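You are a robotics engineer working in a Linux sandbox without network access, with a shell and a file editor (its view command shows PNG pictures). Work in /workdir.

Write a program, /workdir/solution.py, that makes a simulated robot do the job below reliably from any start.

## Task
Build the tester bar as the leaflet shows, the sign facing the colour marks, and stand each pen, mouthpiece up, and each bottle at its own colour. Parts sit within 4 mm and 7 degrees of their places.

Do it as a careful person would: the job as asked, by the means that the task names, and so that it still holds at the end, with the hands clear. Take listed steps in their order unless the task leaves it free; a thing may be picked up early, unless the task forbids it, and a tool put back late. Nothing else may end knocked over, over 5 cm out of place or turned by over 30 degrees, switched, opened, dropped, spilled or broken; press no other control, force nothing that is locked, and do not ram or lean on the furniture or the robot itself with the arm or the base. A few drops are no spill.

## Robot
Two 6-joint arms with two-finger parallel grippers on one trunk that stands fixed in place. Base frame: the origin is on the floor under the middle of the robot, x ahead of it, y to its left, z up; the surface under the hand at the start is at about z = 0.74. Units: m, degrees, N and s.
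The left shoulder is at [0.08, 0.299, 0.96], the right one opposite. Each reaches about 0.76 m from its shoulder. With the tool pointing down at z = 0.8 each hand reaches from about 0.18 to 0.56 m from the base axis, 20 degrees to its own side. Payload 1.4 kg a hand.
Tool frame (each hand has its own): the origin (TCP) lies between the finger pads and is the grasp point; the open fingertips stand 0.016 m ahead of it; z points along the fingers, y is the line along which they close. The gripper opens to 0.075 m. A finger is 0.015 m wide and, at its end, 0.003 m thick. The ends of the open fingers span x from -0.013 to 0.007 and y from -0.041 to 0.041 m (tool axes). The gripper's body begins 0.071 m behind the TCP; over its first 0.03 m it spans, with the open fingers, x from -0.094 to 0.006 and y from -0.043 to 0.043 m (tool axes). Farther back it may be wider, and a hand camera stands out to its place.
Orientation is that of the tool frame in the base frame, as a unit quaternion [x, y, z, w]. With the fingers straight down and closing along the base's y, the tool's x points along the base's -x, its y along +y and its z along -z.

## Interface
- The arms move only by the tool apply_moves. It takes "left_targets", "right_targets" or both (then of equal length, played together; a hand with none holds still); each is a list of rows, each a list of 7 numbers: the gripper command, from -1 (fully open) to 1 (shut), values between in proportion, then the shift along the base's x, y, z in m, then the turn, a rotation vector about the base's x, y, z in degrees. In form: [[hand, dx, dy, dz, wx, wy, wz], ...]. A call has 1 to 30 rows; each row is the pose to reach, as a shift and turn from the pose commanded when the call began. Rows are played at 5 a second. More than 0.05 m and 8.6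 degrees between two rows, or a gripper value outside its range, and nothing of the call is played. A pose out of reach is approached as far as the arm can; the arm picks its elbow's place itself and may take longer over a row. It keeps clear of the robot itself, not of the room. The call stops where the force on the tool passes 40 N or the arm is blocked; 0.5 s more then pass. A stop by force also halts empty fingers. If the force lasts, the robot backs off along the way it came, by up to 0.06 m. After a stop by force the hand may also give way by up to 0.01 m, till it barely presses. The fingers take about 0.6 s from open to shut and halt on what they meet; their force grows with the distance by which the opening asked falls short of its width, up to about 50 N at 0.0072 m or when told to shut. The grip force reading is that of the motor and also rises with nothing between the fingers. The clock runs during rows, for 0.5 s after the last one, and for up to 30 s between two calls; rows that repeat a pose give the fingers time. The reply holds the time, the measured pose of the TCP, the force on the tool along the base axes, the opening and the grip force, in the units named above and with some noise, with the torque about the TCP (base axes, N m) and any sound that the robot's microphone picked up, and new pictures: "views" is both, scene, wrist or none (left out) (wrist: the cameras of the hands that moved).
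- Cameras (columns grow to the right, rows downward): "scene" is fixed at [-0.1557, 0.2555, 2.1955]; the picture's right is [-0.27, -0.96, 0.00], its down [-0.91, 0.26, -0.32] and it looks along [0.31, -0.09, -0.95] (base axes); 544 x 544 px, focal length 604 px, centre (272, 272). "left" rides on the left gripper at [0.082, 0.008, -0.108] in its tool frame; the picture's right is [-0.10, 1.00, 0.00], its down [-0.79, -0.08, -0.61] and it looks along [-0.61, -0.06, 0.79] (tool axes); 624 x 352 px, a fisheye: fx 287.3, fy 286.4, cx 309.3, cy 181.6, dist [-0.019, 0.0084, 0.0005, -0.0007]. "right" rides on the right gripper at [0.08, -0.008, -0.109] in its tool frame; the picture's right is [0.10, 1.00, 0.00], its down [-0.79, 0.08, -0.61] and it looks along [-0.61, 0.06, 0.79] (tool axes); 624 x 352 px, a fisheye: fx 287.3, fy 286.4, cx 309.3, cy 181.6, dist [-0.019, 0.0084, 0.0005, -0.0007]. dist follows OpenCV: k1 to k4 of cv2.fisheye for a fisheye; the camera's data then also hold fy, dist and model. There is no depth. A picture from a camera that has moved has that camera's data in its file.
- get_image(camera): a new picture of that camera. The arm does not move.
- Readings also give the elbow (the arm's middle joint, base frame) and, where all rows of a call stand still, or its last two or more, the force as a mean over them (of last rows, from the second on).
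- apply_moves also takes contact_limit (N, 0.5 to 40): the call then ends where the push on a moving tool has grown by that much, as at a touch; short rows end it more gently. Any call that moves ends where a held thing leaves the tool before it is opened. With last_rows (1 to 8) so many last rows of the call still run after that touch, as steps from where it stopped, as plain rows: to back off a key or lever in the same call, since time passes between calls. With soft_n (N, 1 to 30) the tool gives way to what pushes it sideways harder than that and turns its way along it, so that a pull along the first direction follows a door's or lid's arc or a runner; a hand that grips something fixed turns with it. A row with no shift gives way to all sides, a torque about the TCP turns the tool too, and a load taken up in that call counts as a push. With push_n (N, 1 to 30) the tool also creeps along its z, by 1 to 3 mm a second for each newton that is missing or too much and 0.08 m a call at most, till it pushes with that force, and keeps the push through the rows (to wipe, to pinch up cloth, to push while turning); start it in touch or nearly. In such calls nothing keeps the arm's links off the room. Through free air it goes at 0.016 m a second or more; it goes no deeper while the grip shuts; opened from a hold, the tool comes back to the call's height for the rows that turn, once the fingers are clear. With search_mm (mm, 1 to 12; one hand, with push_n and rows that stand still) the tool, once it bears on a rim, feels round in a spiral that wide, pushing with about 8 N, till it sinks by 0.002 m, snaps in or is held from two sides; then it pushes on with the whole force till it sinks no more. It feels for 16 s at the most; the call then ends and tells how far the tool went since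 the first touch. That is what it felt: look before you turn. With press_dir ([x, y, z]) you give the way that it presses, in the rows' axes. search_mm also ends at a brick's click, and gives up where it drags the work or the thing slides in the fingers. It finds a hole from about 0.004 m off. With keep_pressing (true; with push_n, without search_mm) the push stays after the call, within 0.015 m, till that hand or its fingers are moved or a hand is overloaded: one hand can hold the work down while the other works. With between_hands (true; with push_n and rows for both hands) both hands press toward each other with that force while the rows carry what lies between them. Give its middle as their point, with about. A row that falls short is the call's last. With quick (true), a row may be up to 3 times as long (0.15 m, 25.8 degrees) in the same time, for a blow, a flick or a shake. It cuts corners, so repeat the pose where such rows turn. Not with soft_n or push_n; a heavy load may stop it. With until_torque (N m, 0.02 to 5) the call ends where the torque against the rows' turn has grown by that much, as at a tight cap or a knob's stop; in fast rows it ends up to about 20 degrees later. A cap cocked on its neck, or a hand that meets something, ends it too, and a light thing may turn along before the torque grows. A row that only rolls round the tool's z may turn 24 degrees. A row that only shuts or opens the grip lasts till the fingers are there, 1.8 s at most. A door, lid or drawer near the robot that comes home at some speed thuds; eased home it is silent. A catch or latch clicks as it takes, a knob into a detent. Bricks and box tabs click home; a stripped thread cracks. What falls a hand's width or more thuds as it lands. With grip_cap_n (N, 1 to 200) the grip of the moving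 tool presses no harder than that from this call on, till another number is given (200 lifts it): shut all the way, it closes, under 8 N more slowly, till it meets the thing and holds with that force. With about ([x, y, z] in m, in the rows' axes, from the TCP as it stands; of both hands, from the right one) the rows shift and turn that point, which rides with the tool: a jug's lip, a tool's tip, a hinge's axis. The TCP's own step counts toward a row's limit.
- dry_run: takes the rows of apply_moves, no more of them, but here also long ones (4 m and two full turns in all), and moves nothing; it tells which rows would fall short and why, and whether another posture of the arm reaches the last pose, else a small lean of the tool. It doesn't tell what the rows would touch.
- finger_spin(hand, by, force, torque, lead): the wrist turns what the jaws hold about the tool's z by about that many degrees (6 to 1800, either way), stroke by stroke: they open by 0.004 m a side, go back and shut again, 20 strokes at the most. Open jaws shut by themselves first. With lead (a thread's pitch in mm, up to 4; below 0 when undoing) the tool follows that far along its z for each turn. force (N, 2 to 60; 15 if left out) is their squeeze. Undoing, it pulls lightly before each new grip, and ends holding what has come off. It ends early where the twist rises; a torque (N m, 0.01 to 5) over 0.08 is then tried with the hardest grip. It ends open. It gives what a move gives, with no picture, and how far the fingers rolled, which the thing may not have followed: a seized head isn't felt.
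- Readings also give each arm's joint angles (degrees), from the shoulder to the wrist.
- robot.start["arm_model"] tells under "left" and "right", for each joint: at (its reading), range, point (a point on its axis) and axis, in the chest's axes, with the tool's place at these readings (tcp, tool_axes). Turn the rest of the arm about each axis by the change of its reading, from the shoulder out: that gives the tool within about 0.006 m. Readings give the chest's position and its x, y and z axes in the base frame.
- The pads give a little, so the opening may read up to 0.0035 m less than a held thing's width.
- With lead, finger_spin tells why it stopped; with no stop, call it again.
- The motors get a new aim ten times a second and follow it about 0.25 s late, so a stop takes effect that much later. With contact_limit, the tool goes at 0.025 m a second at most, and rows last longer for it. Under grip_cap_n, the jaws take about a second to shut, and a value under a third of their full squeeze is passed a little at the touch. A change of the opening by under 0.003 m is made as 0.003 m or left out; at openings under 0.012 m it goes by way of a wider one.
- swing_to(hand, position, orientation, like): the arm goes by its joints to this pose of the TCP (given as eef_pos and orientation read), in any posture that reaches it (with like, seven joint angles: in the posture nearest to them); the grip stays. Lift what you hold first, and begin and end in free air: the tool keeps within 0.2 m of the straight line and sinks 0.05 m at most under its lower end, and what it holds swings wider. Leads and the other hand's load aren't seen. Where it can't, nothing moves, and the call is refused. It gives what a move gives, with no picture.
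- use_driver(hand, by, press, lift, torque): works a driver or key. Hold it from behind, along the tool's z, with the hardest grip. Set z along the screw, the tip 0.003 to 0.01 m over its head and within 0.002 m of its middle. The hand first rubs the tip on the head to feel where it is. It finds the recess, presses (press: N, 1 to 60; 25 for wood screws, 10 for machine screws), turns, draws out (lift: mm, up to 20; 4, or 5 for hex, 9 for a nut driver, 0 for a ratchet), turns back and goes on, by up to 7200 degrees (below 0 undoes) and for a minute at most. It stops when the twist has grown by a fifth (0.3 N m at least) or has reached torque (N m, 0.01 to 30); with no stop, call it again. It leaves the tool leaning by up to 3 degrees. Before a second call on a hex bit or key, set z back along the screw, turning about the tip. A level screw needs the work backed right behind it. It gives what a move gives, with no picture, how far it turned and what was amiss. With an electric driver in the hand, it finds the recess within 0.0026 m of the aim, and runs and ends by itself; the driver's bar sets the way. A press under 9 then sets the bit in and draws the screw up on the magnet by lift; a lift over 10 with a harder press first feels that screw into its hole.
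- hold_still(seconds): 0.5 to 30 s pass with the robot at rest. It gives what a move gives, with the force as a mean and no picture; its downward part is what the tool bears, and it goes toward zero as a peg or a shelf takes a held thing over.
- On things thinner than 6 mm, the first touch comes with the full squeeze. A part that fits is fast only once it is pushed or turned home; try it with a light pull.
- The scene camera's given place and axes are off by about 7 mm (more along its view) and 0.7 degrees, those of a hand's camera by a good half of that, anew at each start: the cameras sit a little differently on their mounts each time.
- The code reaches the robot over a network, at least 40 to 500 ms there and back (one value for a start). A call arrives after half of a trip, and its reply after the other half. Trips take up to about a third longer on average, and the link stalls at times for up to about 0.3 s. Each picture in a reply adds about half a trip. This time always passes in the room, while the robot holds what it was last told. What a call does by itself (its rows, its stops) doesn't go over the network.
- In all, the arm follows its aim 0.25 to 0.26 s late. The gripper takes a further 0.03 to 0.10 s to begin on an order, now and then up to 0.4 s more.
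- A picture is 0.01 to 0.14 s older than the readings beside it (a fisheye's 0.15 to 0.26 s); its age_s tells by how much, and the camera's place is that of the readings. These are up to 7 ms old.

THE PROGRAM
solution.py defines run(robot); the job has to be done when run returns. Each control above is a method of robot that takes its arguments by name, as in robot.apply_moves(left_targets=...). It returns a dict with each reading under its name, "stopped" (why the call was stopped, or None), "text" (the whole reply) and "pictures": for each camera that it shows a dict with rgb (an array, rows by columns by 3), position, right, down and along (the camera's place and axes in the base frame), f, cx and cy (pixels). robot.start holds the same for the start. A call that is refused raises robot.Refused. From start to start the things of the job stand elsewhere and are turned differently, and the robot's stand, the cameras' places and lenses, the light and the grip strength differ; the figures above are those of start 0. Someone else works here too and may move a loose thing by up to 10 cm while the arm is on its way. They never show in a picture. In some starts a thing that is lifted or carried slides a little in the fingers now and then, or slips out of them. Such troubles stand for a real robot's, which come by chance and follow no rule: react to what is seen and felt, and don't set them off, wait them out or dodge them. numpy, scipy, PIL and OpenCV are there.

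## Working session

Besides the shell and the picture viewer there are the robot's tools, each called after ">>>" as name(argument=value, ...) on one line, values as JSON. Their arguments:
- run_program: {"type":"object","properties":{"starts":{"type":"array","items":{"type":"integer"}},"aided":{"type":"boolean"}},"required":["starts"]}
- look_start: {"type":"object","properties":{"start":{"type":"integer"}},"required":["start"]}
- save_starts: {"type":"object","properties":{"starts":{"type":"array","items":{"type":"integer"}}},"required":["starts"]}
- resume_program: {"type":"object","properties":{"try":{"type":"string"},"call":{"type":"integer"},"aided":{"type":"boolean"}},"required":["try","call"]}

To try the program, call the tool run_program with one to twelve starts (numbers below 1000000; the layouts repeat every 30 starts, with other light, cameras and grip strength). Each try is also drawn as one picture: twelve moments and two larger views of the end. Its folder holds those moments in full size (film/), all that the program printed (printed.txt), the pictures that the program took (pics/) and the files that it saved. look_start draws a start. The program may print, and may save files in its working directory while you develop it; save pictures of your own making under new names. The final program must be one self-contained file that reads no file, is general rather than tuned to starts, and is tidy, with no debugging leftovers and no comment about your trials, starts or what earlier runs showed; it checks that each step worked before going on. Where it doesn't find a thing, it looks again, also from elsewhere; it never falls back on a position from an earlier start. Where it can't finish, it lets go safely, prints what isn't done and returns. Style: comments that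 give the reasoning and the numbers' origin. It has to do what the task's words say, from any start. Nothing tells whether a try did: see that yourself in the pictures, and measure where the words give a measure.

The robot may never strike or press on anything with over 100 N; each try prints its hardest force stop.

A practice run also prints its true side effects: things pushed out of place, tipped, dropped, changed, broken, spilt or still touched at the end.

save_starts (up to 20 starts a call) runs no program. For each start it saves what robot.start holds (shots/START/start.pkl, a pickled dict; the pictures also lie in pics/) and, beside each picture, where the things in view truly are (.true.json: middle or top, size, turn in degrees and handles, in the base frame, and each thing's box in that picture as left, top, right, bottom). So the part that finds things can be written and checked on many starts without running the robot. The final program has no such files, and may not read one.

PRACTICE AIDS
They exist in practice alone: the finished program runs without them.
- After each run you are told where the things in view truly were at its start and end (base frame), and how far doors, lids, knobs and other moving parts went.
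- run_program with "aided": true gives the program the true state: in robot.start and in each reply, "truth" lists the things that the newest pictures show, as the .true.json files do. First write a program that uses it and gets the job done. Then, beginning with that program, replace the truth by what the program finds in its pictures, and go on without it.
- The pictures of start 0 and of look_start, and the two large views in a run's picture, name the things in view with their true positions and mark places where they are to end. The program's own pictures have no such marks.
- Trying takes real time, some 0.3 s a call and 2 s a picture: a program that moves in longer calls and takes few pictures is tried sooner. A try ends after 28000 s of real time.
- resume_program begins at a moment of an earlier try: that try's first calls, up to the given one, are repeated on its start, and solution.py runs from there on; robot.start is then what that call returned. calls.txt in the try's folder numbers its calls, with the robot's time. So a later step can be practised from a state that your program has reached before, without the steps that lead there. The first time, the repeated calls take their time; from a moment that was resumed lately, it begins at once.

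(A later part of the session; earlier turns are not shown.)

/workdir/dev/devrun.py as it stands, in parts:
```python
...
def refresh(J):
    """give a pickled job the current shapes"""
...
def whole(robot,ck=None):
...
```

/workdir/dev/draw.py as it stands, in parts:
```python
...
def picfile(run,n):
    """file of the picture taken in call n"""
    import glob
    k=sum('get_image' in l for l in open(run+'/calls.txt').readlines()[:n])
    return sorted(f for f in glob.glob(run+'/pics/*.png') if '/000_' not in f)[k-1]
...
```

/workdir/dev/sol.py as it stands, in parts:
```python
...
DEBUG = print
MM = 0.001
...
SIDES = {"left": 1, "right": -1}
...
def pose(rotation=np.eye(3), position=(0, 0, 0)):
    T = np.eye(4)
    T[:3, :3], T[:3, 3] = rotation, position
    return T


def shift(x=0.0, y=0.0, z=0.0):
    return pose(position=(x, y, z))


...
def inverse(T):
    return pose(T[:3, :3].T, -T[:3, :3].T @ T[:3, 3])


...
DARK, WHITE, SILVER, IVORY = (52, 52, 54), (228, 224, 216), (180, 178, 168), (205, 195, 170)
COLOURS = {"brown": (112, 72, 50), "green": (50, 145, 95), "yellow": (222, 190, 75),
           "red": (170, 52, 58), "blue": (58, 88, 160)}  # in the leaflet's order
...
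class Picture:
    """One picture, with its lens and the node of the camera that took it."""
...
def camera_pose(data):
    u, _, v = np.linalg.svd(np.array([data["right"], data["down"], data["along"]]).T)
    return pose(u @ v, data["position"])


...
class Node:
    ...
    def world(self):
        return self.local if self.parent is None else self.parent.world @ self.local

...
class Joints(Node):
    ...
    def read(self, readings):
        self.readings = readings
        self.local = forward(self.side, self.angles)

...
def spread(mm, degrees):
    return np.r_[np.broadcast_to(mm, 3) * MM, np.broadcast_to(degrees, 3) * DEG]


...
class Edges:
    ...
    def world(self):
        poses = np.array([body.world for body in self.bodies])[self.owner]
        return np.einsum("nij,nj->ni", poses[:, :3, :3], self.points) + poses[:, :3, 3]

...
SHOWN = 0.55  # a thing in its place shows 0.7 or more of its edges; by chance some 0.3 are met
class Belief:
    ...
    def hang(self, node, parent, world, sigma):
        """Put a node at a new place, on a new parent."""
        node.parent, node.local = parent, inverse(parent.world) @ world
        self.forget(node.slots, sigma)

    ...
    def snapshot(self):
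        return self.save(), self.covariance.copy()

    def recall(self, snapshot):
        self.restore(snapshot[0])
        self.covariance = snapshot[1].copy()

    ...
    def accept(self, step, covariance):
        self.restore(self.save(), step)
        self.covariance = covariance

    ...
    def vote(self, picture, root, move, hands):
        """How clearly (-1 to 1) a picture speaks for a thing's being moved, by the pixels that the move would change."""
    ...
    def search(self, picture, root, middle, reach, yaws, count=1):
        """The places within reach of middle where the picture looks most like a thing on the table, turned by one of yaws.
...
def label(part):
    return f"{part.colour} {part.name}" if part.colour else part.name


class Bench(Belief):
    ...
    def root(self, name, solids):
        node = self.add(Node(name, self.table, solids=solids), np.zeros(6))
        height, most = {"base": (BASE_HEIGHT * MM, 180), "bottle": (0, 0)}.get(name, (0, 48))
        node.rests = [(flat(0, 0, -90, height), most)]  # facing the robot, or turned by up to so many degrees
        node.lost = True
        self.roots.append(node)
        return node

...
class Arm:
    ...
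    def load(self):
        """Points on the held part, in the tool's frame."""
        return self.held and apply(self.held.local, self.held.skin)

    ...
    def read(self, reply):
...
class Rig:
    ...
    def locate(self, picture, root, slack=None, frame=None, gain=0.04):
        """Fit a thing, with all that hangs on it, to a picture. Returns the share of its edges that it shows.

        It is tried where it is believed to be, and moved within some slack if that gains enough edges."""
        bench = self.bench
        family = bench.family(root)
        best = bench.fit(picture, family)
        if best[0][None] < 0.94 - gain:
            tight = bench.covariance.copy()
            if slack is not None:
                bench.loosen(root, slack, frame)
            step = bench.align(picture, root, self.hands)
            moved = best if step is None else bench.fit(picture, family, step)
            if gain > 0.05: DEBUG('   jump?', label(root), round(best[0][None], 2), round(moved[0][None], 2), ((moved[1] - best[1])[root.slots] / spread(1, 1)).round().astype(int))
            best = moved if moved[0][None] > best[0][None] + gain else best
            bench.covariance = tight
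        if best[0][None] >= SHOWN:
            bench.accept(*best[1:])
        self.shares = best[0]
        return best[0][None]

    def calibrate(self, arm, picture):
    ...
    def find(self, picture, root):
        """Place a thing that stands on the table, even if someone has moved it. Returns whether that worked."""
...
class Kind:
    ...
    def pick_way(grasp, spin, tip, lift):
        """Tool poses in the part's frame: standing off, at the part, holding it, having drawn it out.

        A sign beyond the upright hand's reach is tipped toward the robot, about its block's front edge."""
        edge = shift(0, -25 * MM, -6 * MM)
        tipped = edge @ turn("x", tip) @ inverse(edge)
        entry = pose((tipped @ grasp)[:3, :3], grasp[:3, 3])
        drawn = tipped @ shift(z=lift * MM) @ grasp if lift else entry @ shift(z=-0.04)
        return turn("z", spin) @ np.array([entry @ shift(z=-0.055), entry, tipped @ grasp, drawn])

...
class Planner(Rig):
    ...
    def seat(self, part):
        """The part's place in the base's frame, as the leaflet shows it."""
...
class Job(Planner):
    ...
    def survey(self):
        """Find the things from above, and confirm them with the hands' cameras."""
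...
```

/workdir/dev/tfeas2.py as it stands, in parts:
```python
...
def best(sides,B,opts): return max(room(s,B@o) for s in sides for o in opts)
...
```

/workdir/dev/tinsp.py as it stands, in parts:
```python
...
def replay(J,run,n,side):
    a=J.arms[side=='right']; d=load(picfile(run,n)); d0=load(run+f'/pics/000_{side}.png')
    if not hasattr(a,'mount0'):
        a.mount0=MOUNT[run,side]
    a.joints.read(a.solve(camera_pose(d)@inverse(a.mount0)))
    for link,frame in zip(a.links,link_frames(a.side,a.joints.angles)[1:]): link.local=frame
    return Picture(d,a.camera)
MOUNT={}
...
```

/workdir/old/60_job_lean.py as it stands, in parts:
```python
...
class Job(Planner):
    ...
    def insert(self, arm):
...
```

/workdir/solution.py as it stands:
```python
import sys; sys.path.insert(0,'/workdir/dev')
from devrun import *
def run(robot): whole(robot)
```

```bash
cd /workdir && sed -n 1,270p src/60_job.py
```

```text
# ---------------------------------------------------------------- the job

GRIPPED = spread((1, 0.4, 1), (0.4, 0.7, 0.4))  # in the tool's frame: the pads fix all but their own plane
SLIDING = spread((5, 0.3, 5), (0.5, 7, 0.5))
ASTRAY = spread((4, 4, 6), (4, 4, 2))  # of a part that has missed its seat
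CLEAR_GAIN = 0.13  # a wrong pose can win some edges by chance, but hardly so large a share
WHOLE_TABLE = (0.47, 0.13), (0.32, 0.65)  # the middle and the reach of a search, wider than the hands reach
OVERVIEWS = [("right", 10), ("right", 45), ("left", 25), ("left", -20)]  # headings that together cover the table


class Seating:
    """Lowers a held part to a place in a thing's frame, through the gates on the way.

    The joints stick and jump by about a millimetre, and the chamfers catch 1.4 mm. So at each gate the
    part is aimed by picture and touched down, and lifted and aimed again if it does not enter."""

    def __init__(self, job, arm, root, place):
        self.job, self.arm, self.root, self.place = job, arm, root, place
        self.part, self.kind, self.watcher = arm.held, kind_of(arm.held), None

    @property
    def ends(self):
        """The points that have to enter, in the tool's frame."""
        return apply(self.part.local, self.kind.ends)

    def sway(self, height):
        """How far the parts that guide this one at a height have moved sideways from their own seats."""
        bench, seat = self.job.bench, self.job.seat
        if self.part in (bench.shelf, bench.sign):
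            guides = [(panel, (0, 0, PANEL_BODY * MM)) for panel in bench.panels]
        elif self.part in bench.pens and height > 0.03:
            guides = [(bench.shelf, (self.place[0, 3], 0, 0))]
        else:
            return np.zeros(3)
        shifts = [apply(guide.world, point) - apply(bench.base.world @ seat(guide), point) for guide, point in guides]
        return np.clip(np.mean(shifts, 0), -2 * MM, 2 * MM) * (1, 1, 0)

    def goal(self, height=0.0):
        return shift(*self.sway(height) + (0, 0, height)) @ self.root.world @ self.place

    def tool(self, height):
        return self.goal(height) @ inverse(self.part.local)

    def misses(self, height=0.0):
        return apply(self.part.world, self.kind.ends) - apply(self.goal(height), self.kind.ends)

    def through(self, gate):
        return self.misses(gate)[:, 2].max() < -2.8 * MM  # deeper than a chamfer

    def observe(self, watched=True):
        """Place the thing that is to take the part, and then the part in the fingers, anew."""
        job, arm, root = self.job, self.arm, self.root
        pictures = [job.picture(eye) for eye in (watched and self.watcher, arm) if eye]
        DEBUG(job.note(self, pictures), end='')
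        if root is not job.bench.table and not any([job.find(picture, root) for picture in pictures]):
            job.bench.lose(root)
            raise Trouble(f"the {root.name} is not where it was")
        DEBUG('' if root is job.bench.table else f" base {job.shares[None]:.2f}", end='')
        job.bench.loosen(self.part, 0.2 * GRIPPED, arm.tool)
        for slack in (SLIDING, 2.5 * SLIDING):
            shares = [job.locate(picture, self.part, None if job.edge_on(picture, self.part) else slack, arm.tool, CLEAR_GAIN)
                      for picture in pictures]
            DEBUG('', np.round(shares, 2), end='')
            if shares[0] >= SHOWN:
                break
        DEBUG('', job.report(self.part))
        if max(shares) < SHOWN:
            raise Trouble(f"the {label(self.part)} cannot be made out in the fingers")

    def enter(self, gate):
        """Bring the part through one gate."""
        arm = self.arm
        for attempt in range(12):
            # From the third try on the aim spirals outward, in case the pictures mislead by a little.
            aside = 0.3 * MM * max(attempt - 1, 0) * np.array([np.cos(2.4 * attempt), np.sin(2.4 * attempt), 0])
            for look in range(3):
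                arm.settle(shift(*aside) @ self.tool(gate + 3.5 * MM), self.ends, MM)
                self.observe(look == 0)
                if np.linalg.norm((self.misses(gate) - aside)[:, :2], axis=1).max() < 1.2 * MM:
                    break
            if np.linalg.norm(self.misses(gate), axis=1).max() > 0.014:
                raise Trouble(f"the {label(self.part)} or the {self.root.name} has moved")
            arm.creep(self.ends, apply(self.goal(gate - 4 * MM), self.kind.ends) + aside)
            DEBUG("  creep", round(gate / MM), (self.misses(gate) / MM).round(1).tolist())
            if not self.through(gate) and np.linalg.norm(self.misses(gate)[:, :2], axis=1).max() < 4 * MM:
                # 2 N work a part off a chamfer, and are too little to push the base away.
                arm.press(shift(z=-3 * MM - self.misses(gate)[:, 2].mean()) @ arm.tool, self.ends.mean(0), 2, 1)
                DEBUG("  press", round(gate / MM), (self.misses(gate) / MM).round(1).tolist())
            if self.through(gate):
                return
            arm.relax()
            arm.line(shift(z=4 * MM) @ arm.tool)
        raise Trouble(f"the {label(self.part)} does not go in")

    def lower(self, gates):
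        """Bring the part home, and make sure of it, as only then it stays standing when the fingers open."""
        for gate in gates:
            if not self.through(gate):
                self.enter(gate)
        if not len(gates):
            self.arm.settle(self.tool(3 * MM), self.ends)
        for force in (1, 2.5, 4):
            if self.misses()[:, 2].max() > 1.2 * MM:
                self.arm.press(self.tool(-0.5 * MM), self.ends.mean(0), force)
                DEBUG("  push", (self.misses() / MM).round(1).tolist())
        self.arm.relax()
        if len(gates):
            self.observe()
            if self.misses()[:, 2].max() > 3.5 * MM:
                raise Trouble(f"the {label(self.part)} does not go home")


class Job(Planner):
    """The steps of the job, each checked by a picture."""

    def __init__(self, robot):
        super().__init__(robot)
        bench = self.bench
        self.parts = [*bench.panels, bench.shelf, bench.sign, *bench.pens, *reversed(bench.bottles)]  # in the leaflet's order
        self.done, self.inspected = set(), False
        self.arranged = None  # where the base lay when all parts were found to be in reach
        self.source = None  # what the part that was taken last stood on, and where
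        self.tints = {}

    # ------------------------------------------------------------ finding everything

    def survey(self):
        """Find the things from above, and confirm them with the hands' cameras."""
        bench = self.bench
        for arm in self.arms:
            self.calibrate(arm, Picture(self.robot.start["pictures"][arm.side], arm.camera))
            self.park(arm, 88)
        scene = self.picture()
        doubtful = bench.sweep(scene, *WHOLE_TABLE)
        bench.measure_table(scene)
        for side, yaw in OVERVIEWS:
            if doubtful:
                picture, seen = self.overview(side, yaw, doubtful)
                doubtful = [root for root in doubtful if root not in seen]
                if side == "right":  # the two cameras' casts differ
                    self.note_tints(picture, [part for part in bench.pens + bench.bottles if self.root_of(part) in seen])
                DEBUG("unseen", [label(root) for root in doubtful])
        self.confirm(doubtful)

    def read_colours(self):
        """Name the pens and the bottles; the right camera looks closer at those that it has hardly seen."""
        for group in (self.bench.pens, self.bench.bottles):
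            for part in group:
                for aside in (0, 35, -35):
                    if self.tints.get(part, [0])[0] < 40:
                        self.note_tints(self.look_at(self.root_of(part), self.arms[1], aside=aside), [part])
                if not self.tints[part][0]:
                    raise Trouble(f"a {part.name}'s colour cannot be seen")
        for group in (self.bench.pens, self.bench.bottles):
            for part, name in zip(group, name_colours(np.array([self.tints[part][1] for part in group]))):
                part.paint(name)
            DEBUG([(part.colour, round(self.tints[part][0])) for part in group])

    def overview(self, side, yaw, roots):
        """Look over the table along a heading. Returns the picture and those of the things that it confirms."""
        arm = self.arms[list(SIDES).index(side)]
        self.travel(arm, arm.solve(hand(apply(flat(*shoulder(side)[:2], yaw), (0.23, 0, 1.04)), yaw, 8)))
        picture = self.picture(arm)
        return picture, [root for root in roots if self.in_view(picture, root) and self.find(picture, root)
                         and self.shares[None] >= SURE]

    def confirm(self, roots):
        """Look at some things from near by. Those that are not there count as lost."""
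        for root in roots:
            arm = min(self.arms, key=lambda arm: np.linalg.norm(root.world[:3, 3] - shoulder(arm.side)) + bool(arm.held))
            with contextlib.suppress(Trouble):
                self.look_at(root, arm)

    def hunt(self):
        """Search for the lost things: from above, then with the hands' cameras."""
        bench = self.bench
        for side, yaw in [("scene", 0), *OVERVIEWS, *[(side, yaw - 18) for side, yaw in OVERVIEWS]]:
            if not any(root.lost for root in bench.roots):
                break
            if side == "scene":
                for arm in self.arms:
                    self.park(arm, 88)
                picture, area = self.picture(), WHOLE_TABLE
                for root in bench.standing():  # the closer looks have since corrected the things, but not this camera
                    self.locate(picture, root)
            else:
                picture, _ = self.overview(side, yaw, bench.standing()[1:])
                area = apply(flat(*shoulder(side)[:2], yaw), (0.36, 0, 0))[:2], (0.24, 0.24)
            self.confirm(bench.sweep(picture, *area))
        if any(root.lost for root in bench.roots):
            raise Trouble("not found: " + ", ".join(label(root) for root in bench.roots if root.lost))

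    def note_tints(self, picture, parts):
        """Keep each part's tint from the picture that shows the most of it."""
        for part in parts:
            new = tint(picture, self.bench.bodies(), part, 0)
            self.tints[part] = max(self.tints.get(part, new), new, key=lambda entry: entry[0])

    def root_of(self, part):
        return part if part.parent is self.bench.table else part.parent

    def approach(self, arm, thing, poses):
        """Take the hand through poses in a thing's frame. It looks from each, as someone may move the thing."""
        root, planned = self.root_of(thing), thing.world
        self.travel(arm, arm.solve(planned @ poses[0]))
        for k, T in enumerate(poses):
            if k:
                arm.settle(thing.world @ T, tolerance=3 * MM)
            found = self.find(self.picture(arm), root)
            DEBUG("approach", found, round(self.shares[None], 2), apart(planned, thing.world))
            if not found or np.any(np.greater(apart(planned, thing.world), (0.02, 10))):
                arm.line(shift(z=0.03) @ arm.tool @ inverse(T) @ poses[0])
                self.look_at(root, arm, self.picture(arm))
                raise Trouble(f"the {label(root)} has moved")

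    # ------------------------------------------------------------ the base

    def arrange(self, parts):
        """Slide the base to where the hands can reach all its holes."""
        base = self.bench.base
        way, blocking = self.plan_slide(parts)
        DEBUG("slide", len(way), way[-1][:2, 3].round(3), round(yaw_of(way[-1])), len(blocking))
        for bottle in blocking:
            self.set_aside(bottle, way)
        if len(way) > 1:
            self.stroke(way)
        if np.all(np.less(apart(base.world, way[-1]), (0.03, 12))) and self.rehearse(parts, base.world) < np.inf:
            self.arranged = base.world

    def stroke(self, way):
        """Drag the base along its way, as far as one grip takes it."""
        base = self.bench.base
        arm, (opening, width), grip, poses = self.plan_stroke(way)
        arm.set_grip(opening)
        self.approach(arm, base, [shift(z=0.045) @ grip, shift(z=0.012) @ grip])
        held = None
        try:
            arm.settle(base.world @ grip, tolerance=MM)
            DEBUG("base depth", arm.tool[2, 3] - (base.world @ grip)[2, 3])
            if arm.tool[2, 3] - (base.world @ grip)[2, 3] > 3.5 * MM:
                raise Trouble("the fingers missed the base's holes")
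            arm.set_grip(width - 8 * MM)  # gives the full squeeze, yet fingers that have missed reach no other hole
            DEBUG("base width", arm.width, width)
            if abs(arm.width - width) > 4 * MM:
                raise Trouble("the fingers missed the base's holes")
            held = inverse(base.world) @ arm.tool
            arm.follow(arm.solve(poses[1:] @ held), 0.35)
        finally:
            arm.relax()
            if held is not None:
                lies = arm.tool @ inverse(held)
                self.bench.stand(base, flat(*lies[:2, 3], yaw_of(lies), base.world[2, 3]), 5, 3)
            arm.set_grip(opening)
            arm.line(shift(z=0.06) @ arm.tool)
        self.look_at(base, arm, self.picture(arm))

    def free_spots(self, thing, way, near):
        """Spots on the table for a thing, off the base's way: those with the most room first, and then the nearest."""
        spots = np.array(list(itertools.product(np.arange(0.28, 0.5, 0.02), np.arange(-0.45, 0.55, 0.02))))
        others = np.vstack([self.outline(root) for root in self.bench.standing() if root is not thing])
        room = np.minimum.reduce([cdist(spots, others).min(1), self.base_gaps(way, spots).min(0), self.bench.over_table(spots)])
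        merit = np.minimum(room, 0.09) - 0.1 * np.linalg.norm(spots - near, axis=1)
        return [spots[k] for k in np.argsort(-merit)[:30] if room[k] > 0.04]

    def set_aside(self, part, way):
        """Put a bottle, or a fallen part with its foot toward the arm, on a free spot that is easy to reach."""
        table, seat = self.bench.table, self.bench.base.world @ self.seat(part)
        side = "left" if part.name in ("side panel", "shelf") or seat[1, 3] > 0.2 else "right"
```

```bash
cd /workdir && sed -n 271,540p src/60_job.py; cat dev/devrun.py
```

```text
        rests = FALLEN[part.name] if part.fallen else [np.eye(4)]
        for spot, rest in itertools.product(self.free_spots(part, way, (0.36, 0.2 * SIDES[side])), rests):
            yaw = heading(side, spot) - (np.arctan2(rest[1, 2], rest[0, 2]) / DEG if tilt_of(rest) > 45 else 90)
            place = flat(*spot, yaw, table.world[2, 3]) @ shift(*-apply(rest, part.centre)[:2]) @ rest
            plan = self.choose(part, place)
            if plan.arm and not (part.fallen and plan.put):
                if not plan.arm.held:
                    self.fetch(part, plan)
                self.put(plan.arm, table, inverse(table.world) @ place, [])
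                return self.look_at(part, plan.arm, self.picture(plan.arm))
        raise Trouble(f"there is no free spot for the {label(part)}")

    # ------------------------------------------------------------ taking a part

    def fetch(self, part, plan):
        bench, arm, kind = self.bench, plan.arm, kind_of(part)
        standoff, entry, held, lifted = kind.pick_poses[plan.grasp, plan.pick]
        _, tip = kind.picks[plan.pick]
        arm.grip = kind.opening
        self.approach(arm, part, [standoff, entry @ shift(z=-0.03)])
        stood = part.world
        arm.settle(stood @ entry, tolerance=2 * MM)
        if tip:  # the far finger draws the sign's top along
            arm.grip = 0.016
            with contextlib.suppress(Trouble):  # the robot stops if the sign, cocked between the fingers, comes free
                arm.line(stood @ held, 0.2)
            arm.settle(stood @ held, tolerance=4 * MM)
        arm.grip = 0
        arm.send([arm.aim], rest=3)
        DEBUG("width", arm.width)
        if abs(arm.width + 0.8 * MM - kind.width) > 2.2 * MM:
            arm.set_grip(kind.opening)
            arm.line(stood @ standoff)
            if part.parent is not bench.table:
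                self.check(part)
            raise Trouble(f"the fingers missed the {label(part)}")
        # The pads centre the part and turn it into their plane; within that plane it stays as it stood.
        off = inverse(arm.tool) @ stood @ held
        local = shift(off[0, 3], 0, off[2, 3]) @ turn("y", rotation_vector(off)[1] / DEG) @ inverse(kind.grasps[plan.grasp])
        arm.held, arm.plan, self.source = part, plan, (part.parent, part.local)
        bench.hang(part, arm.joints, arm.tool @ local, np.zeros(6))
        bench.loosen(part, SLIDING if tip else GRIPPED, arm.tool)
        arm.line(shift(*(stood @ (lifted - held))[:3, 3]) @ arm.tool, 0.3)
        self.lift_clear(arm)

    def lift_clear(self, arm):
        """Raise a held part straight out of the tester bar, if it is in it or close over it."""
        base, part = self.bench.base, arm.held
        foot = apply(inverse(base.world), part.world[:3, 3])
        if np.all(np.abs(foot[:2]) < (0.135, 0.065)):
            rise = self.seat(part)[2, 3] + kind_of(part).gates[0] + 0.025 - foot[2]
            if rise > 3 * MM:
                arm.line(shift(z=rise) @ arm.tool, 0.3)

    # ------------------------------------------------------------ putting it in its place

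    def report(self, part):
        off = inverse(self.bench.base.world @ self.seat(part)) @ part.world
        return (off[:3, 3] / MM).round(1), (off[:2, 2] / DEG).round(1), round(yaw_of(off), 1), self.true_off(part)

    def post_watcher(self, arm, target, toward, busy):
        """Bring the other hand's camera to where it sees a point. Returns that arm, or None if it cannot."""
        watcher = self.other(arm)
        for q in itertools.islice(self.viewpoints(watcher, target, 0.22, toward, busy), 0, 0 if watcher.held else 6):
            spare, way = self.route(watcher, q)
            if spare > -0.2 * ROOMY:
                with contextlib.suppress(Trouble):
                    watcher.follow(way)
                    return watcher
        if min(self.gap(arm, q, watcher.joints.angles) for q in busy) < ROOMY:
            self.park(watcher)
        return None

    def put(self, arm, root, place, gates):
        """Bring the held part to a place in a thing's frame and let it go there. Returns the arm that watched."""
        part, kind = arm.held, kind_of(arm.held)
        plan = self.choose(part, root.world @ place)
        if not plan.arm:
            raise Trouble(f"the {label(part)}'s place is out of reach")
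        spin = turn("z", kind.puts[plan.put])
        seating = Seating(self, arm, root, place @ spin)
        planned = seating.goal()
        self.travel(arm, arm.solve(seating.tool(max(gates, default=0) + HOVER_UP) @ shift(z=-HOVER_BACK)))
        if len(gates):
            seating.watcher = self.post_watcher(arm, seating.goal(gates[0] + 0.01)[:3, 3], yaw_of(root.world) + kind.sides,
                                                arm.solve(kind.put_poses(planned, plan.grasp)[0]))
        seating.observe()
        if np.any(np.greater(apart(planned, seating.goal()), (0.02, 8))):
            raise Trouble(f"the {root.name} has moved")
        seating.lower(gates)
        # Once let go, a part settles most of the way into its place.
        height, arm.held = abs(seating.misses()[:, 2].mean()), None
        part.fallen &= root is self.bench.table
        self.bench.hang(part, root, blend(root.world @ place, part.world @ inverse(spin), 0.3), spread((1, 1, max(height / MM, 1)), 1.5))
        arm.set_grip(kind.opening)
        arm.line(arm.tool @ shift(z=-0.05))
        return seating.watcher

    def mount(self, part):
        """Bring a part to its seat, and see that it sits there."""
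        base = self.bench.base
        plan = self.choose(part, base.world @ self.seat(part))
        DEBUG("plan", label(part), plan.cost, plan.arm and plan.arm.side, plan[2:])
        if not plan.arm and part.fallen:
            self.set_aside(part, base.world[None])
            plan = self.choose(part, base.world @ self.seat(part))
        if not plan.arm:
            self.arranged = None
            raise Trouble(f"the {label(part)} is out of reach")
        self.shunned[part, plan.arm, plan.grasp] += 0.7  # another try then takes another grasp
        if not plan.arm.held:
            self.fetch(part, plan)
        watcher = self.put(plan.arm, base, self.seat(part), kind_of(part).gates)
        self.check(part, [eye for eye in (watcher, plan.arm) if eye])

    def sits(self, part):
        """Whether a part is in its seat, to within some three quarters of the 4 mm and 7 degrees allowed."""
        off = inverse(self.bench.base.world @ self.seat(part)) @ part.world
        return np.abs(apply(off, part.centre) - part.centre).max() < 3.2 * MM and tilt_of(off) < 6

    def views(self, part, eyes):
        """Pictures of a part: from where some hands are, and then from each of its good sides."""
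        yield from map(self.picture, eyes)
        target = apply(part.world, part.centre + (0, 0, 0.4 * np.ptp(part.corners[:, 2])))
        for side in kind_of(part).sides:
            toward = yaw_of(part.parent.world) + side
            arm = min(self.arms, key=lambda arm: abs(wrap(heading(arm.side, target) - toward)) / 200
                      + np.linalg.norm(target - shoulder(arm.side)) + bool(arm.held))
            if self.face(arm, target, 0.22, toward):
                yield self.picture(arm)

    def check(self, part, eyes=()):
        """Make sure that a part is on its stand or, if it is on the base, that it sits in its seat and so is done."""
        bench, seen = self.bench, 0
        self.done.discard(part)
        for picture in self.views(part, eyes):
            if self.find(picture, part.parent) and not self.edge_on(picture, part):
                share = self.locate(picture, part, ASTRAY, None, CLEAR_GAIN)
                DEBUG("placed", round(share, 2), self.report(part))
                seen += share >= SHOWN
                if share >= SHOWN and part.parent is bench.base and self.sits(part):
                    return self.done.add(part)
                if seen == 2:
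                    break
        if not seen:
            bench.lose(part)
        if not seen or part.parent is bench.base:
            raise Trouble(f"the {label(part)} does not sit in its place")

    # ------------------------------------------------------------ the whole

    def inspect(self):
        """Look the finished bar over, as later steps may have disturbed earlier ones."""
        base, shown = self.bench.base, collections.Counter()
        for arm, aside in zip(self.arms, (-25, 25)):
            self.look_at(base, arm, aside=wrap(yaw_of(base.world) + 90 + aside - heading(arm.side, base.world[:3, 3])))
            for part in self.parts:
                shown[part] = np.fmax(shown[part], self.shares[part])
            DEBUG("inspect", [round(self.shares[part], 2) for part in self.parts])
        for part in self.parts:
            if shown[part] < SHOWN or not self.sits(part):
                self.check(part)
        self.inspected = True

    def step(self, parts):
        """Do the next thing that is needed for the first of these parts."""
        bench, base = self.bench, self.bench.base
        if any(root.lost for root in bench.roots):
            self.hunt()
        elif not bench.pens[0].colour:
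            self.read_colours()
        elif not parts:
            self.inspect()
        elif self.arranged is None:
            for arm in self.arms:
                if arm.held:
                    self.park(arm)
            self.arrange(parts)
        elif np.any(np.greater(apart(self.arranged, base.world), (0.02, 8))) and self.rehearse(parts, base.world) == np.inf:
            self.arranged = base.world  # should sliding it back fail, the parts in reach can still be done
            self.arrange(parts)
        else:
            self.mount(parts[0])

    def recover(self):
        """After a trouble, see what the hands still hold, and take that clear of the base."""
        self.call("hold_still", seconds=0.5)
        for arm in self.arms:
            if arm.bereft:
                self.trace(arm)
            elif arm.held:
                self.lift_clear(arm)

    def trace(self, arm):
        """Look for a part that has slipped out of the fingers close over its stand or its seat; else it is lost."""
        bench, part, arm.held = self.bench, arm.held, None
        print(f"the {label(part)} has slipped out of the fingers")
        over = [(root, root.world @ place) for root, place in (self.source, (bench.base, self.seat(part)))
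                if root is not bench.table and np.linalg.norm((root.world @ place - part.world)[:2, 3]) < 0.03]
        if over:
            bench.hang(part, *over[-1], ASTRAY)
            part.fallen = False
        else:
            bench.lose(part)
        arm.line(arm.tool @ shift(z=-0.03))
        arm.set_grip(FULL_OPENING / 2)
        if over:
            self.check(part)

    def work(self):
        """Take steps until all is done and inspected, or until one part has used up its tries."""
        tries = collections.Counter()
        while not self.inspected:
            parts = [part for part in self.parts if part not in self.done]
            tries[len(parts)] += 1
            if tries[len(parts)] > 12:
                return
            try:
                self.step(parts)
            except Trouble as trouble:
                print(trouble)
                with contextlib.suppress(Trouble):
                    self.recover()

    def set_down(self, arm):
        """Lower what a hand holds to a free spot of the table, and let it go there."""
        part = arm.held
        for spot in self.free_spots(part, self.bench.base.world[None], apply(flat(*shoulder(arm.side)[:2], 0), (0.3, 0, 0))[:2]):
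            T = flat(*spot, heading(arm.side, spot) - yaw_of(arm.tool) + 180) @ pose(arm.tool[:3, :3])
            T[2, 3] = TABLE_Z + 2 * MM - apply(T, arm.load)[:, 2].min()
            if strain(arm.solve(T)) < np.inf and self.clearance(arm, arm.solve(shift(z=0.02) @ T), 0, self.obstacles(), arm.load) > 0.01:
                self.travel(arm, arm.solve(shift(z=0.06) @ T))
                arm.settle(T)
                arm.held = None
                self.bench.lose(part)
                arm.set_grip(FULL_OPENING)
                return arm.line(shift(z=0.1) @ arm.tool)

    def finish(self):
        """Leave the hands empty and clear, and tell what is not done."""
        for arm in self.arms:
            with contextlib.suppress(Trouble):
                if arm.held:
                    self.set_down(arm)
                self.park(arm)
        undone = [label(part) for part in self.parts if part not in self.done]
        print("not done: " + ", ".join(undone) if undone else "all parts are in their places" if self.inspected
              else "all parts were put in their places, but the last look at them failed")


def run(robot):
    job = Job(robot)
    try:
        with contextlib.suppress(Trouble):  # what the first look misses is hunted for later
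            job.survey()
        job.work()
    finally:
        job.finish()
"""dev wrapper: logging, checkpoints, overlays"""
import sys,os,json,pickle,time,traceback
sys.path.insert(0,'/workdir/dev')
import sol
from sol import *
from draw import overlay
np.set_printoptions(precision=4,suppress=True,linewidth=200,legacy='1.25')
class Proxy:
    def __init__(s,r): s.r=r; s.n=0; s.start=r.start; s.Refused=r.Refused; s.truth=r.start.get('truth'); s.t=0
    def __getattr__(s,name):
        f=getattr(s.r,name)
        def g(**k):
            s.n+=1; out=f(**k)
            if out.get('truth'): s.truth=out['truth']
            s.t=out.get('time_s',s.t); s.last=out
            if out.get('stopped'): print('   STOP',s.n)
            for k in out:
                if 'out of reach' in k: print('   SHORT',s.n,out[k])
            return out
        return g
class Dev(Job):
    def __getstate__(s): return {k:v for k,v in s.__dict__.items() if k not in('robot','pend')}
    def flush(s):
        p=getattr(s,'pend',None)
        if p: cv2.imwrite('o%03d.jpg'%p[0],overlay(s.bench,p[1],1.5),[1,88]); s.pend=None
    def picture(s,arm=None):
        s.flush(); p=super().picture(arm); p.n=s.robot.n; p.side=arm and arm.side; s.pend=(s.robot.n,p); print(' [pic %d %s t=%.0f]'%(s.robot.n,arm.side if arm else 'scene',s.robot.t)); return p
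    def call(s,name,**k): s.flush(); return super().call(name,**k)
    def save(s,tag):
        s.flush(); s.ncall=s.robot.n; pickle.dump(s,open('ck_%d.pkl'%s.robot.n,'wb')); print('== CK',s.robot.n,tag,'cpu %.0f'%time.process_time(),flush=True)
    def step(s,parts):
        s.save('next '+(label(parts[0]) if parts else 'inspect'))
        super().step(parts)
    stop_lost=True
    def note(s,seating,pictures):
        N=s.bench.nodes
        pickle.dump(dict(nodes=[(n.parent and N.index(n.parent),n.local,n.lost,n.colour) for n in N],joints=[(a.joints.readings,a.joints.errors,a.width) for a in s.arms],
            cov=s.bench.covariance.astype('f8'),arm=s.arms.index(seating.arm),part=N.index(seating.part),root=N.index(seating.root),pics=[(p.side,p.n) for p in pictures],truth=s.robot.truth),open('ob_%03d.pkl'%s.robot.n,'wb'))
        return 'obs'
    def true_off(s,part):
        T=s.robot.truth or []; b=[t for t in T if t['name']=='tester bar base']
        key={'side panel':'side panel','shelf':'pen shelf','sign':'sign','pen':'tester pen','bottle':'tester bottle'}[part.name]
        c=[t for t in T if t['name'].endswith(key)]
        if not b or not c: return ''
        W=flat(*b[0]['centre'][:2],b[0]['yaw'],.7605); mid=apply(part.world,part.centre)
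        t=min(c,key=lambda t:np.linalg.norm(t['centre']-mid))
        return 'T',((apply(inverse(W),t['centre'])-apply(s.seat(part),part.centre))/MM).round().astype(int).tolist(),t.get('tilt')
    def true(s,name):
        return [t for t in s.robot.truth or [] if name in t['name']]
def begin(robot,ck=None):
    sys.stdout=open('out.txt','w',buffering=1); R=Proxy(robot)
    if ck: J=pickle.load(open(ck,'rb')); J.robot=R; R.n=J.ncall
    else: J=Dev(R)
    return J
def refresh(J):
    """give a pickled job the current shapes"""
    B=J.bench; N=Bench()
    for a,b in zip(B.nodes,N.nodes):
        if a.solids:
            a.solids=b.solids; a.samples=b.samples; a.corners=b.corners; a.hull=b.hull; a.centre=b.centre; a.radius=b.radius; a.__dict__.pop('skin',None)
            if a.colour: a.paint(a.colour)
    for arm in J.arms:
        for n,sol_ in [(arm.palm,palm_shape())]+[(f,finger_shape(k)) for k,f in arm.fingers.items()]:
            n.solids=sol_; n.samples=np.vstack([s.samples for s in sol_])

def whole(robot,ck=None):
    J=begin(robot,ck); t=time.time()
    try:
        if ck: refresh(J)
        else: J.survey()
        J.work(); print('DONE',len(J.done),J.inspected); J.save('worked'); J.finish()
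    except BaseException: traceback.print_exc(file=sys.stdout)
    J.save('end'); print('wall %.0f'%(time.time()-t))
```

```bash
cd /workdir && cat dev/tinsp.py; cat build.py; cat ev.sh; cat lg.py; ls runs | tail -15; du -sh runs; df -h . | tail -1
```

```text
import sys,glob,re; sys.path.insert(0,'/workdir/dev')
from devrun import *
from draw import load,picfile
import sol; sol.DEBUG=lambda *a,**k:0
def replay(J,run,n,side):
    a=J.arms[side=='right']; d=load(picfile(run,n)); d0=load(run+f'/pics/000_{side}.png')
    if not hasattr(a,'mount0'):
        a.mount0=MOUNT[run,side]
    a.joints.read(a.solve(camera_pose(d)@inverse(a.mount0)))
    for link,frame in zip(a.links,link_frames(a.side,a.joints.angles)[1:]): link.local=frame
    return Picture(d,a.camera)
MOUNT={}
if __name__=='__main__':
  if sys.argv[1]!='-': exec(sys.argv[1])
  al=[]
  for run in sys.argv[2:]:
    txt=open(run+'/out.txt').read(); m=re.search(r'== CK (\d+) next inspect',txt); J=pickle.load(open(run+f'/ck_{m[1]}.pkl','rb')); refresh(J)
    s=int(run.split('start')[1])%30; st=pickle.load(open(f'/workdir/shots/{s}/start.pkl','rb'))
    for side in SIDES:
        from scipy.spatial.transform import Rotation
        MOUNT[run,side]=inverse(pose(Rotation.from_quat(st[side+'_orientation']).as_matrix(),st[side+'_eef_pos']))@camera_pose(st['pictures'][side])
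    rest=txt[m.end():].split('== CK')[0]; out=''
    for n,side in re.findall(r'\[pic (\d+) (\w+)',rest):
        p=replay(J,run,int(n),side); J.find(p,J.bench.base); out+=f' | {J.shares[None]:.2f} '+' '.join(f'{J.shares[b]:.2f}' for b in J.parts if b.name=='bottle' and b.colour in('yellow','brown') or b.name=='pen' and b.colour=='yellow')
    print(run[-2:],out,flush=True)
import glob,sys
src=''.join(open(f).read() for f in sorted(glob.glob('/workdir/src/*.py')))
open('/workdir/dev/sol.py','w').write(src)
if len(sys.argv)>1:
    open('/workdir/solution.py','w').write(src+(open(sys.argv[1]).read() if sys.argv[1]!='final' else ''))
#!/bin/bash
# troubles of a batch
for d in runs/$1_start*; do echo "== $d $(grep -c . $d/out.txt) $(grep -E '^DONE|^wall' $d/out.txt | tr '\n' ' ') $(grep '== CK' $d/out.txt | tail -1)"; awk '/^ \[pic|^== CK/{n=$2; if($1=="==")n=$3} /^(the |a |no |not |there |something|Traceback|   STOP|   SHORT)/{print "   " n ": " substr($0,1,150)}' $d/out.txt; done
import sys,re
run,a,b=sys.argv[1],int(sys.argv[2]),int(sys.argv[3])
if '_' not in run: run=run.replace('.','_start')
n=0; out=''
for l in open(f'/workdir/runs/{run}/out.txt'):
    m=re.match(r' \[pic (\d+) (\w)',l) or re.match(r'== CK (\d+) ()',l)
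    if m: n=int(m[1])
    if not a<=n<=b or re.match(r'(left|right)_|time_s',l): continue
    if m and m[2]: out+=f'#{m[1]}{m[2]} '; continue
    if 'jump?' in l and len(sys.argv)<5:
        out+=re.sub(r' +jump\?.*','',l.rstrip()); continue
    l=re.sub(r'(\d\.\d{3})\d+',r'\1',l); l=re.sub(r'array|[(),\']|observe \w+ |True ','',l); l=re.sub(r' +',' ',l).replace('[ ','[').replace(' ]',']').replace('. ',' ').replace('.]',']')
    out+=l[:230].rstrip()+'\n'
print(out)
018_start23
018_start24
018_start25
019_start14
019_start16
019_start17
019_start21
019_start23
019_start24
019_start26
019_start27
019_start28
019_start29
019_start30
019_start31
8.0G	runs
/dev/vda        252G  9.6G   72G  12% /
```

```bash
cd /workdir && python3 - <<'E'
import sys; sys.path.insert(0,'dev'); from ed import *
sub(S,'"yellow": (222, 190, 75)','"yellow": (240, 210, 85)')
sub(P,'entry @ shift(z=-0.055), entry','entry @ shift(z=-0.08), entry')
sub('dev/devrun.py',"""        else: J.survey()
""","""        else:
            with contextlib.suppress(Trouble): J.survey()
""")
E
python3 build.py
cat > dev/tpres.py <<'E'
import sys; sys.path.insert(0,'/workdir/dev')
from tinsp import *
def pres(J,p,part):
    return [J.bench.vote(p,part,shift(*(m*8*MM)),J.hands) for m in np.array([(1,0,0),(-1,0,0),(0,1,0),(0,-1,0)])]
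for run in sys.argv[1:]:
    txt=open(run+'/out.txt').read(); m=re.search(r'== CK (\d+) next inspect',txt); J=pickle.load(open(run+f'/ck_{m[1]}.pkl','rb')); refresh(J)
    s=int(run.split('start')[1])%30; st=pickle.load(open(f'/workdir/shots/{s}/start.pkl','rb'))
    for side in SIDES:
        MOUNT[run,side]=inverse(pose(Rotation.from_quat(st[side+'_orientation']).as_matrix(),st[side+'_eef_pos']))@camera_pose(st['pictures'][side])
    rest=txt[m.end():].split('== CK')[0]
    for n,side in re.findall(r'\[pic (\d+) (\w+)',rest)[:2]:
        p=replay(J,run,int(n),side); J.find(p,J.bench.base)
        print(run[-2:],'+',' '.join(f'{J.shares[b]:.2f}/{np.mean(pres(J,p,b)):+.1f}' for b in J.parts[4:]),flush=True)
    # negative: the check of the last pen and of the second bottle
    for k in (8,10):
        mm=list(re.finditer(r'== CK (\d+) next '+label(J.parts[k+1]),txt))[0]; K=pickle.load(open(run+f'/ck_{mm[1]}.pkl','rb')); refresh(K)
        n,side=re.findall(r'\[pic (\d+) (\w+)',txt[:mm.start()])[-1]
        for part in K.parts[k+1:]: K.bench.hang(part,K.bench.base,K.bench.base.world@K.seat(part),spread(1,1))
        d=load(picfile(run,int(n))); p=Picture(d,K.arms[side=='right'].camera); K.find(p,K.bench.base)
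        print(run[-2:],'-',' '.join(f'{K.shares[b]:.2f}/{np.mean(pres(K,p,b)):+.1f}' for b in K.parts[k+1:]),flush=True)
E
OMP_NUM_THREADS=1 python3 dev/tpres.py runs/019_start{16,24,26,27,28,29}
```

```text
16 + nan/+0.0 0.80/-0.4 0.88/-0.5 nan/+0.0 nan/+0.0 0.92/-0.6 0.74/-0.5 0.59/-0.5 0.92/-0.8 0.82/-0.3
16 + nan/+0.0 nan/+0.0 nan/+0.0 nan/+0.0 nan/+0.0 nan/+0.0 nan/+0.0 nan/+0.0 nan/+0.0 nan/+0.0
16 - 0.11/-0.0 0.17/+0.0 0.12/+0.1 0.20/+0.0 0.18/+0.2
16 - 0.18/+0.1 0.27/-0.0 0.29/-0.1
24 + 0.00/+0.0 0.00/+0.0 0.00/+0.0 0.00/+0.0 0.00/+0.0 0.00/+0.0 0.00/+0.0 0.00/+0.0 0.00/+0.0 0.00/+0.0
24 + 0.86/-0.7 0.80/-0.6 0.88/-0.6 0.91/-0.5 0.81/-0.4 0.88/-0.8 0.81/-0.5 0.67/-0.5 0.78/-0.8 0.95/-0.4
24 - 0.10/-0.1 0.17/-0.0 0.07/+0.1 0.18/-0.0 0.29/-0.0
24 - 0.24/-0.1 0.15/-0.0 0.20/-0.0
26 + nan/+0.0 0.77/-0.5 0.88/-0.7 nan/+0.0 nan/+0.0 0.88/-0.7 0.60/-0.5 nan/+0.0 nan/+0.0 nan/+0.0
26 + nan/-0.4 0.82/-0.6 0.88/-0.7 nan/+0.4 0.43/-0.5 0.94/-0.8 0.79/-0.6 0.48/-0.6 0.85/-0.7 0.84/-0.5
26 - 0.11/-0.0 0.18/-0.0 0.15/+0.0 0.18/-0.0 0.31/+0.1
26 - 0.09/-0.0 0.13/-0.0 0.15/+0.1
27 + nan/+0.0 0.88/-0.6 nan/-0.4 nan/+0.0 nan/+0.0 0.87/-0.7 0.30/-0.4 nan/+0.0 nan/+0.0 nan/+0.0
27 + 0.88/-0.7 0.84/-0.6 0.89/-0.6 0.91/-0.5 0.80/-0.5 0.96/-0.8 0.79/-0.5 0.48/-0.6 0.81/-0.8 0.90/-0.5
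27 - 0.37/-0.1 0.11/-0.1 0.24/-0.0 0.28/-0.0 0.27/-0.1
27 - 0.29/-0.0 0.08/-0.0 0.13/+0.0
28 + nan/+0.0 nan/+0.0 nan/-0.1 nan/+0.0 nan/+0.0 nan/+0.0 nan/+0.0 nan/+0.0 nan/+0.0 nan/+0.0
28 + nan/-0.4 0.89/-0.6 0.85/-0.7 nan/-0.3 0.89/-0.5 0.90/-0.8 0.88/-0.7 0.70/-0.7 0.84/-0.8 0.99/-0.6
28 - 0.07/-0.0 0.16/-0.0 0.28/+0.1 0.15/+0.0 nan/+0.1
28 - 0.18/-0.1 0.27/-0.0 0.27/+0.1
29 + nan/-0.1 0.93/-0.6 0.72/-0.6 0.95/-0.2 nan/-0.7 0.81/-0.7 0.71/-0.5 0.66/-0.7 0.82/-0.8 0.81/-0.3
29 + nan/-0.1 0.83/-0.6 0.82/-0.6 nan/+0.0 0.74/-0.5 0.96/-0.8 0.71/-0.7 0.73/-0.7 0.88/-0.7 0.92/-0.5
29 - 0.07/+0.1 0.09/+0.1 0.18/+0.1 0.40/-0.0 0.24/+0.1
29 - 0.10/+0.1 0.13/-0.0 0.14/+0.1
```

```bash
cd /workdir && for s in 28 24 16; do awk '/next inspect/{f=1} f' runs/019_start$s/out.txt | head -12 | cut -c1-200; done; ls runs/019_start28 | grep -E '^o' | tail -5
```

```text
== CK 573 next inspect cpu 227
 [pic 576 left t=986]
inspect [nan, nan, 0.96, 0.99, 0.71, 0.79, 0.87, nan, 0.75, 0.84, 0.61, 0.46, 0.78, nan]
 [pic 579 right t=996]
inspect [nan, 1.0, 1.0, 0.97, 0.91, 0.91, 0.91, 0.8, 0.74, 0.83, 0.79, 0.61, 0.78, 0.94]
 [pic 581 left t=1001]
placed 0.91 (array([ 0.2, -0.1,  0.3]), array([0. , 0.1]), 0.0, ('T', [0, 1, 0], 0))
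DONE 14 True
== CK 581 worked cpu 238
all parts are in their places
== CK 583 end cpu 239
wall 2030
== CK 546 next inspect cpu 276
 [pic 549 left t=1002]
inspect [0.86, nan, 0.78, 0.91, 0.74, 0.75, 0.83, 0.82, 0.6, 0.83, 0.65, 0.39, 0.88, 0.55]
 [pic 552 right t=1013]
inspect [0.87, 0.91, 0.84, 0.75, 0.88, 0.8, 0.87, 0.89, 0.75, 0.9, 0.67, 0.45, 0.76, 0.99]
 [pic 554 right t=1015]
   jump? yellow bottle 0.5 0.48 [1 0 1 0 0 0]
placed 0.5 (array([-0.2, -0.9,  0.2]), array([-0.7, -1.3]), -0.5, ('T', [0, 0, 0], 0))
 [pic 556 right t=1020]
   jump? yellow bottle 0.51 0.52 [ 0 -1  1 -1  1  0]
placed 0.51 (array([-0.2, -1. ,  0.2]), array([-0.5, -0.9]), -0.4, ('T', [0, 0, 0], 0))
 [pic 560 left t=1035]
== CK 564 next inspect cpu 274
 [pic 567 left t=1126]
inspect [0.82, nan, 0.71, 0.86, 0.83, 0.84, 0.89, 0.87, 0.72, 0.97, 0.65, 0.5, 0.66, 0.69]
 [pic 570 right t=1137]
inspect [0.85, 0.9, 0.74, 0.77, 0.84, 0.88, 0.84, 0.85, 0.78, 0.81, 0.65, 0.52, 0.71, 0.87]
 [pic 572 right t=1142]
   jump? yellow bottle 0.52 0.52 [0 0 1 0 0 0]
placed 0.52 (array([-0.3, -1. , -0. ]), array([-0.1, -0.5]), -0.2, ('T', [-1, 0, 0], 0))
 [pic 574 right t=1147]
   jump? yellow bottle 0.51 0.57 [-1  0  0 -1  1  0]
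placed 0.51 (array([-0.3, -0.9, -0. ]), array([-0.2, -0.4]), -0.2, ('T', [-1, 0, 0], 0))
 [pic 577 left t=1166]
ob_533.pkl
ob_555.pkl
ob_563.pkl
ob_569.pkl
out.txt
```

```bash
cd /workdir && python3 - <<'E'
import sys; sys.path.insert(0,'dev'); from ed import *
sub(R,'''        if best[0][None] >= SHOWN:
            bench.accept(*best[1:])
        self.shares = best[0]
        return best[0][None]
''','''        self.shares, before = best[0], bench.snapshot()
        if self.shares[None] >= SHOWN - 0.15:
            bench.accept(*best[1:])
            # Colours decide for a pen or bottle with faint edges, as of yellow on wood, and where a part may lie anywhere.
            if root.colour and self.shares[None] < SHOWN or root.fallen and root.parent is bench.table:
                self.shares[None] = max(self.shares[None], SHOWN) if self.borne_out(picture, root) else 0
        if not self.shares[None] >= SHOWN:
            bench.recall(before)
        return self.shares[None]

    def borne_out(self, picture, thing):
        """Whether a picture's colours speak against a thing's being 8 mm off. Over an empty place the votes are near 0."""
        moves = [shift(*8 * MM * np.array(way) @ thing.world[:3, :3]) for way in ((1, 0, 0), (-1, 0, 0), (0, 1, 0), (0, -1, 0))]
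        return np.mean([self.bench.vote(picture, thing, move, self.hands) for move in moves]) < -0.28
''')
sub(J,'''            tries[len(parts)] += 1
            if tries[len(parts)] > 12:
                return
''','''            tries[len(parts)] += 3 if any(root.lost for root in self.bench.roots) else 1  # a hunt is many looks in itself
            if tries[len(parts)] > 14:
                return
''')
E
cat > build.py <<'E'
import glob,sys,re
src=''.join(open(f).read() for f in sorted(glob.glob('/workdir/src/*.py')))
open('/workdir/dev/sol.py','w').write(src)
STUB="import sys; sys.path.insert(0,'/workdir/dev')\nfrom devrun import *\n"
if len(sys.argv)>1:
    if sys.argv[1]=='final':
        out=re.sub(r'(?m)^ *(if gain > 0\.05: )?DEBUG\b.*\n','',src)
        out=re.sub(r'    def report\(self, part\):\n.*\n.*\n\n','',out)
        assert 'DEBUG' not in out and 'true_off' not in out
        compile(out,'solution.py','exec')
    else: out=STUB+'def run(robot): '+(sys.argv[2] if len(sys.argv)>2 else 'whole(robot)')+'\n'
    open('/workdir/solution.py','w').write(out)
E
cat > src/00_head.py <<'E'
"""Builds the tester bar as its leaflet shows: side panels, shelf, sign, then the pens and bottles by colour.

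The arms' readings are off by more than the parts' play, and the cameras give no depth. So every thing has a
model of its shape, and one filter fits these models and the robot's own errors to the edges in the pictures.
The base is first slid to where the hands reach all its holes. Each part is looked at before it is taken, is
lowered into its seat while the other hand's camera watches, and is checked once it has been let go.
"""
E
python3 build.py final && wc solution.py && python3 -m pyflakes solution.py 2>&1 | head; awk 'length>135' solution.py | wc -l
```

```text
  2218  14630 118002 solution.py
python3.13: No module named pyflakes
4
```

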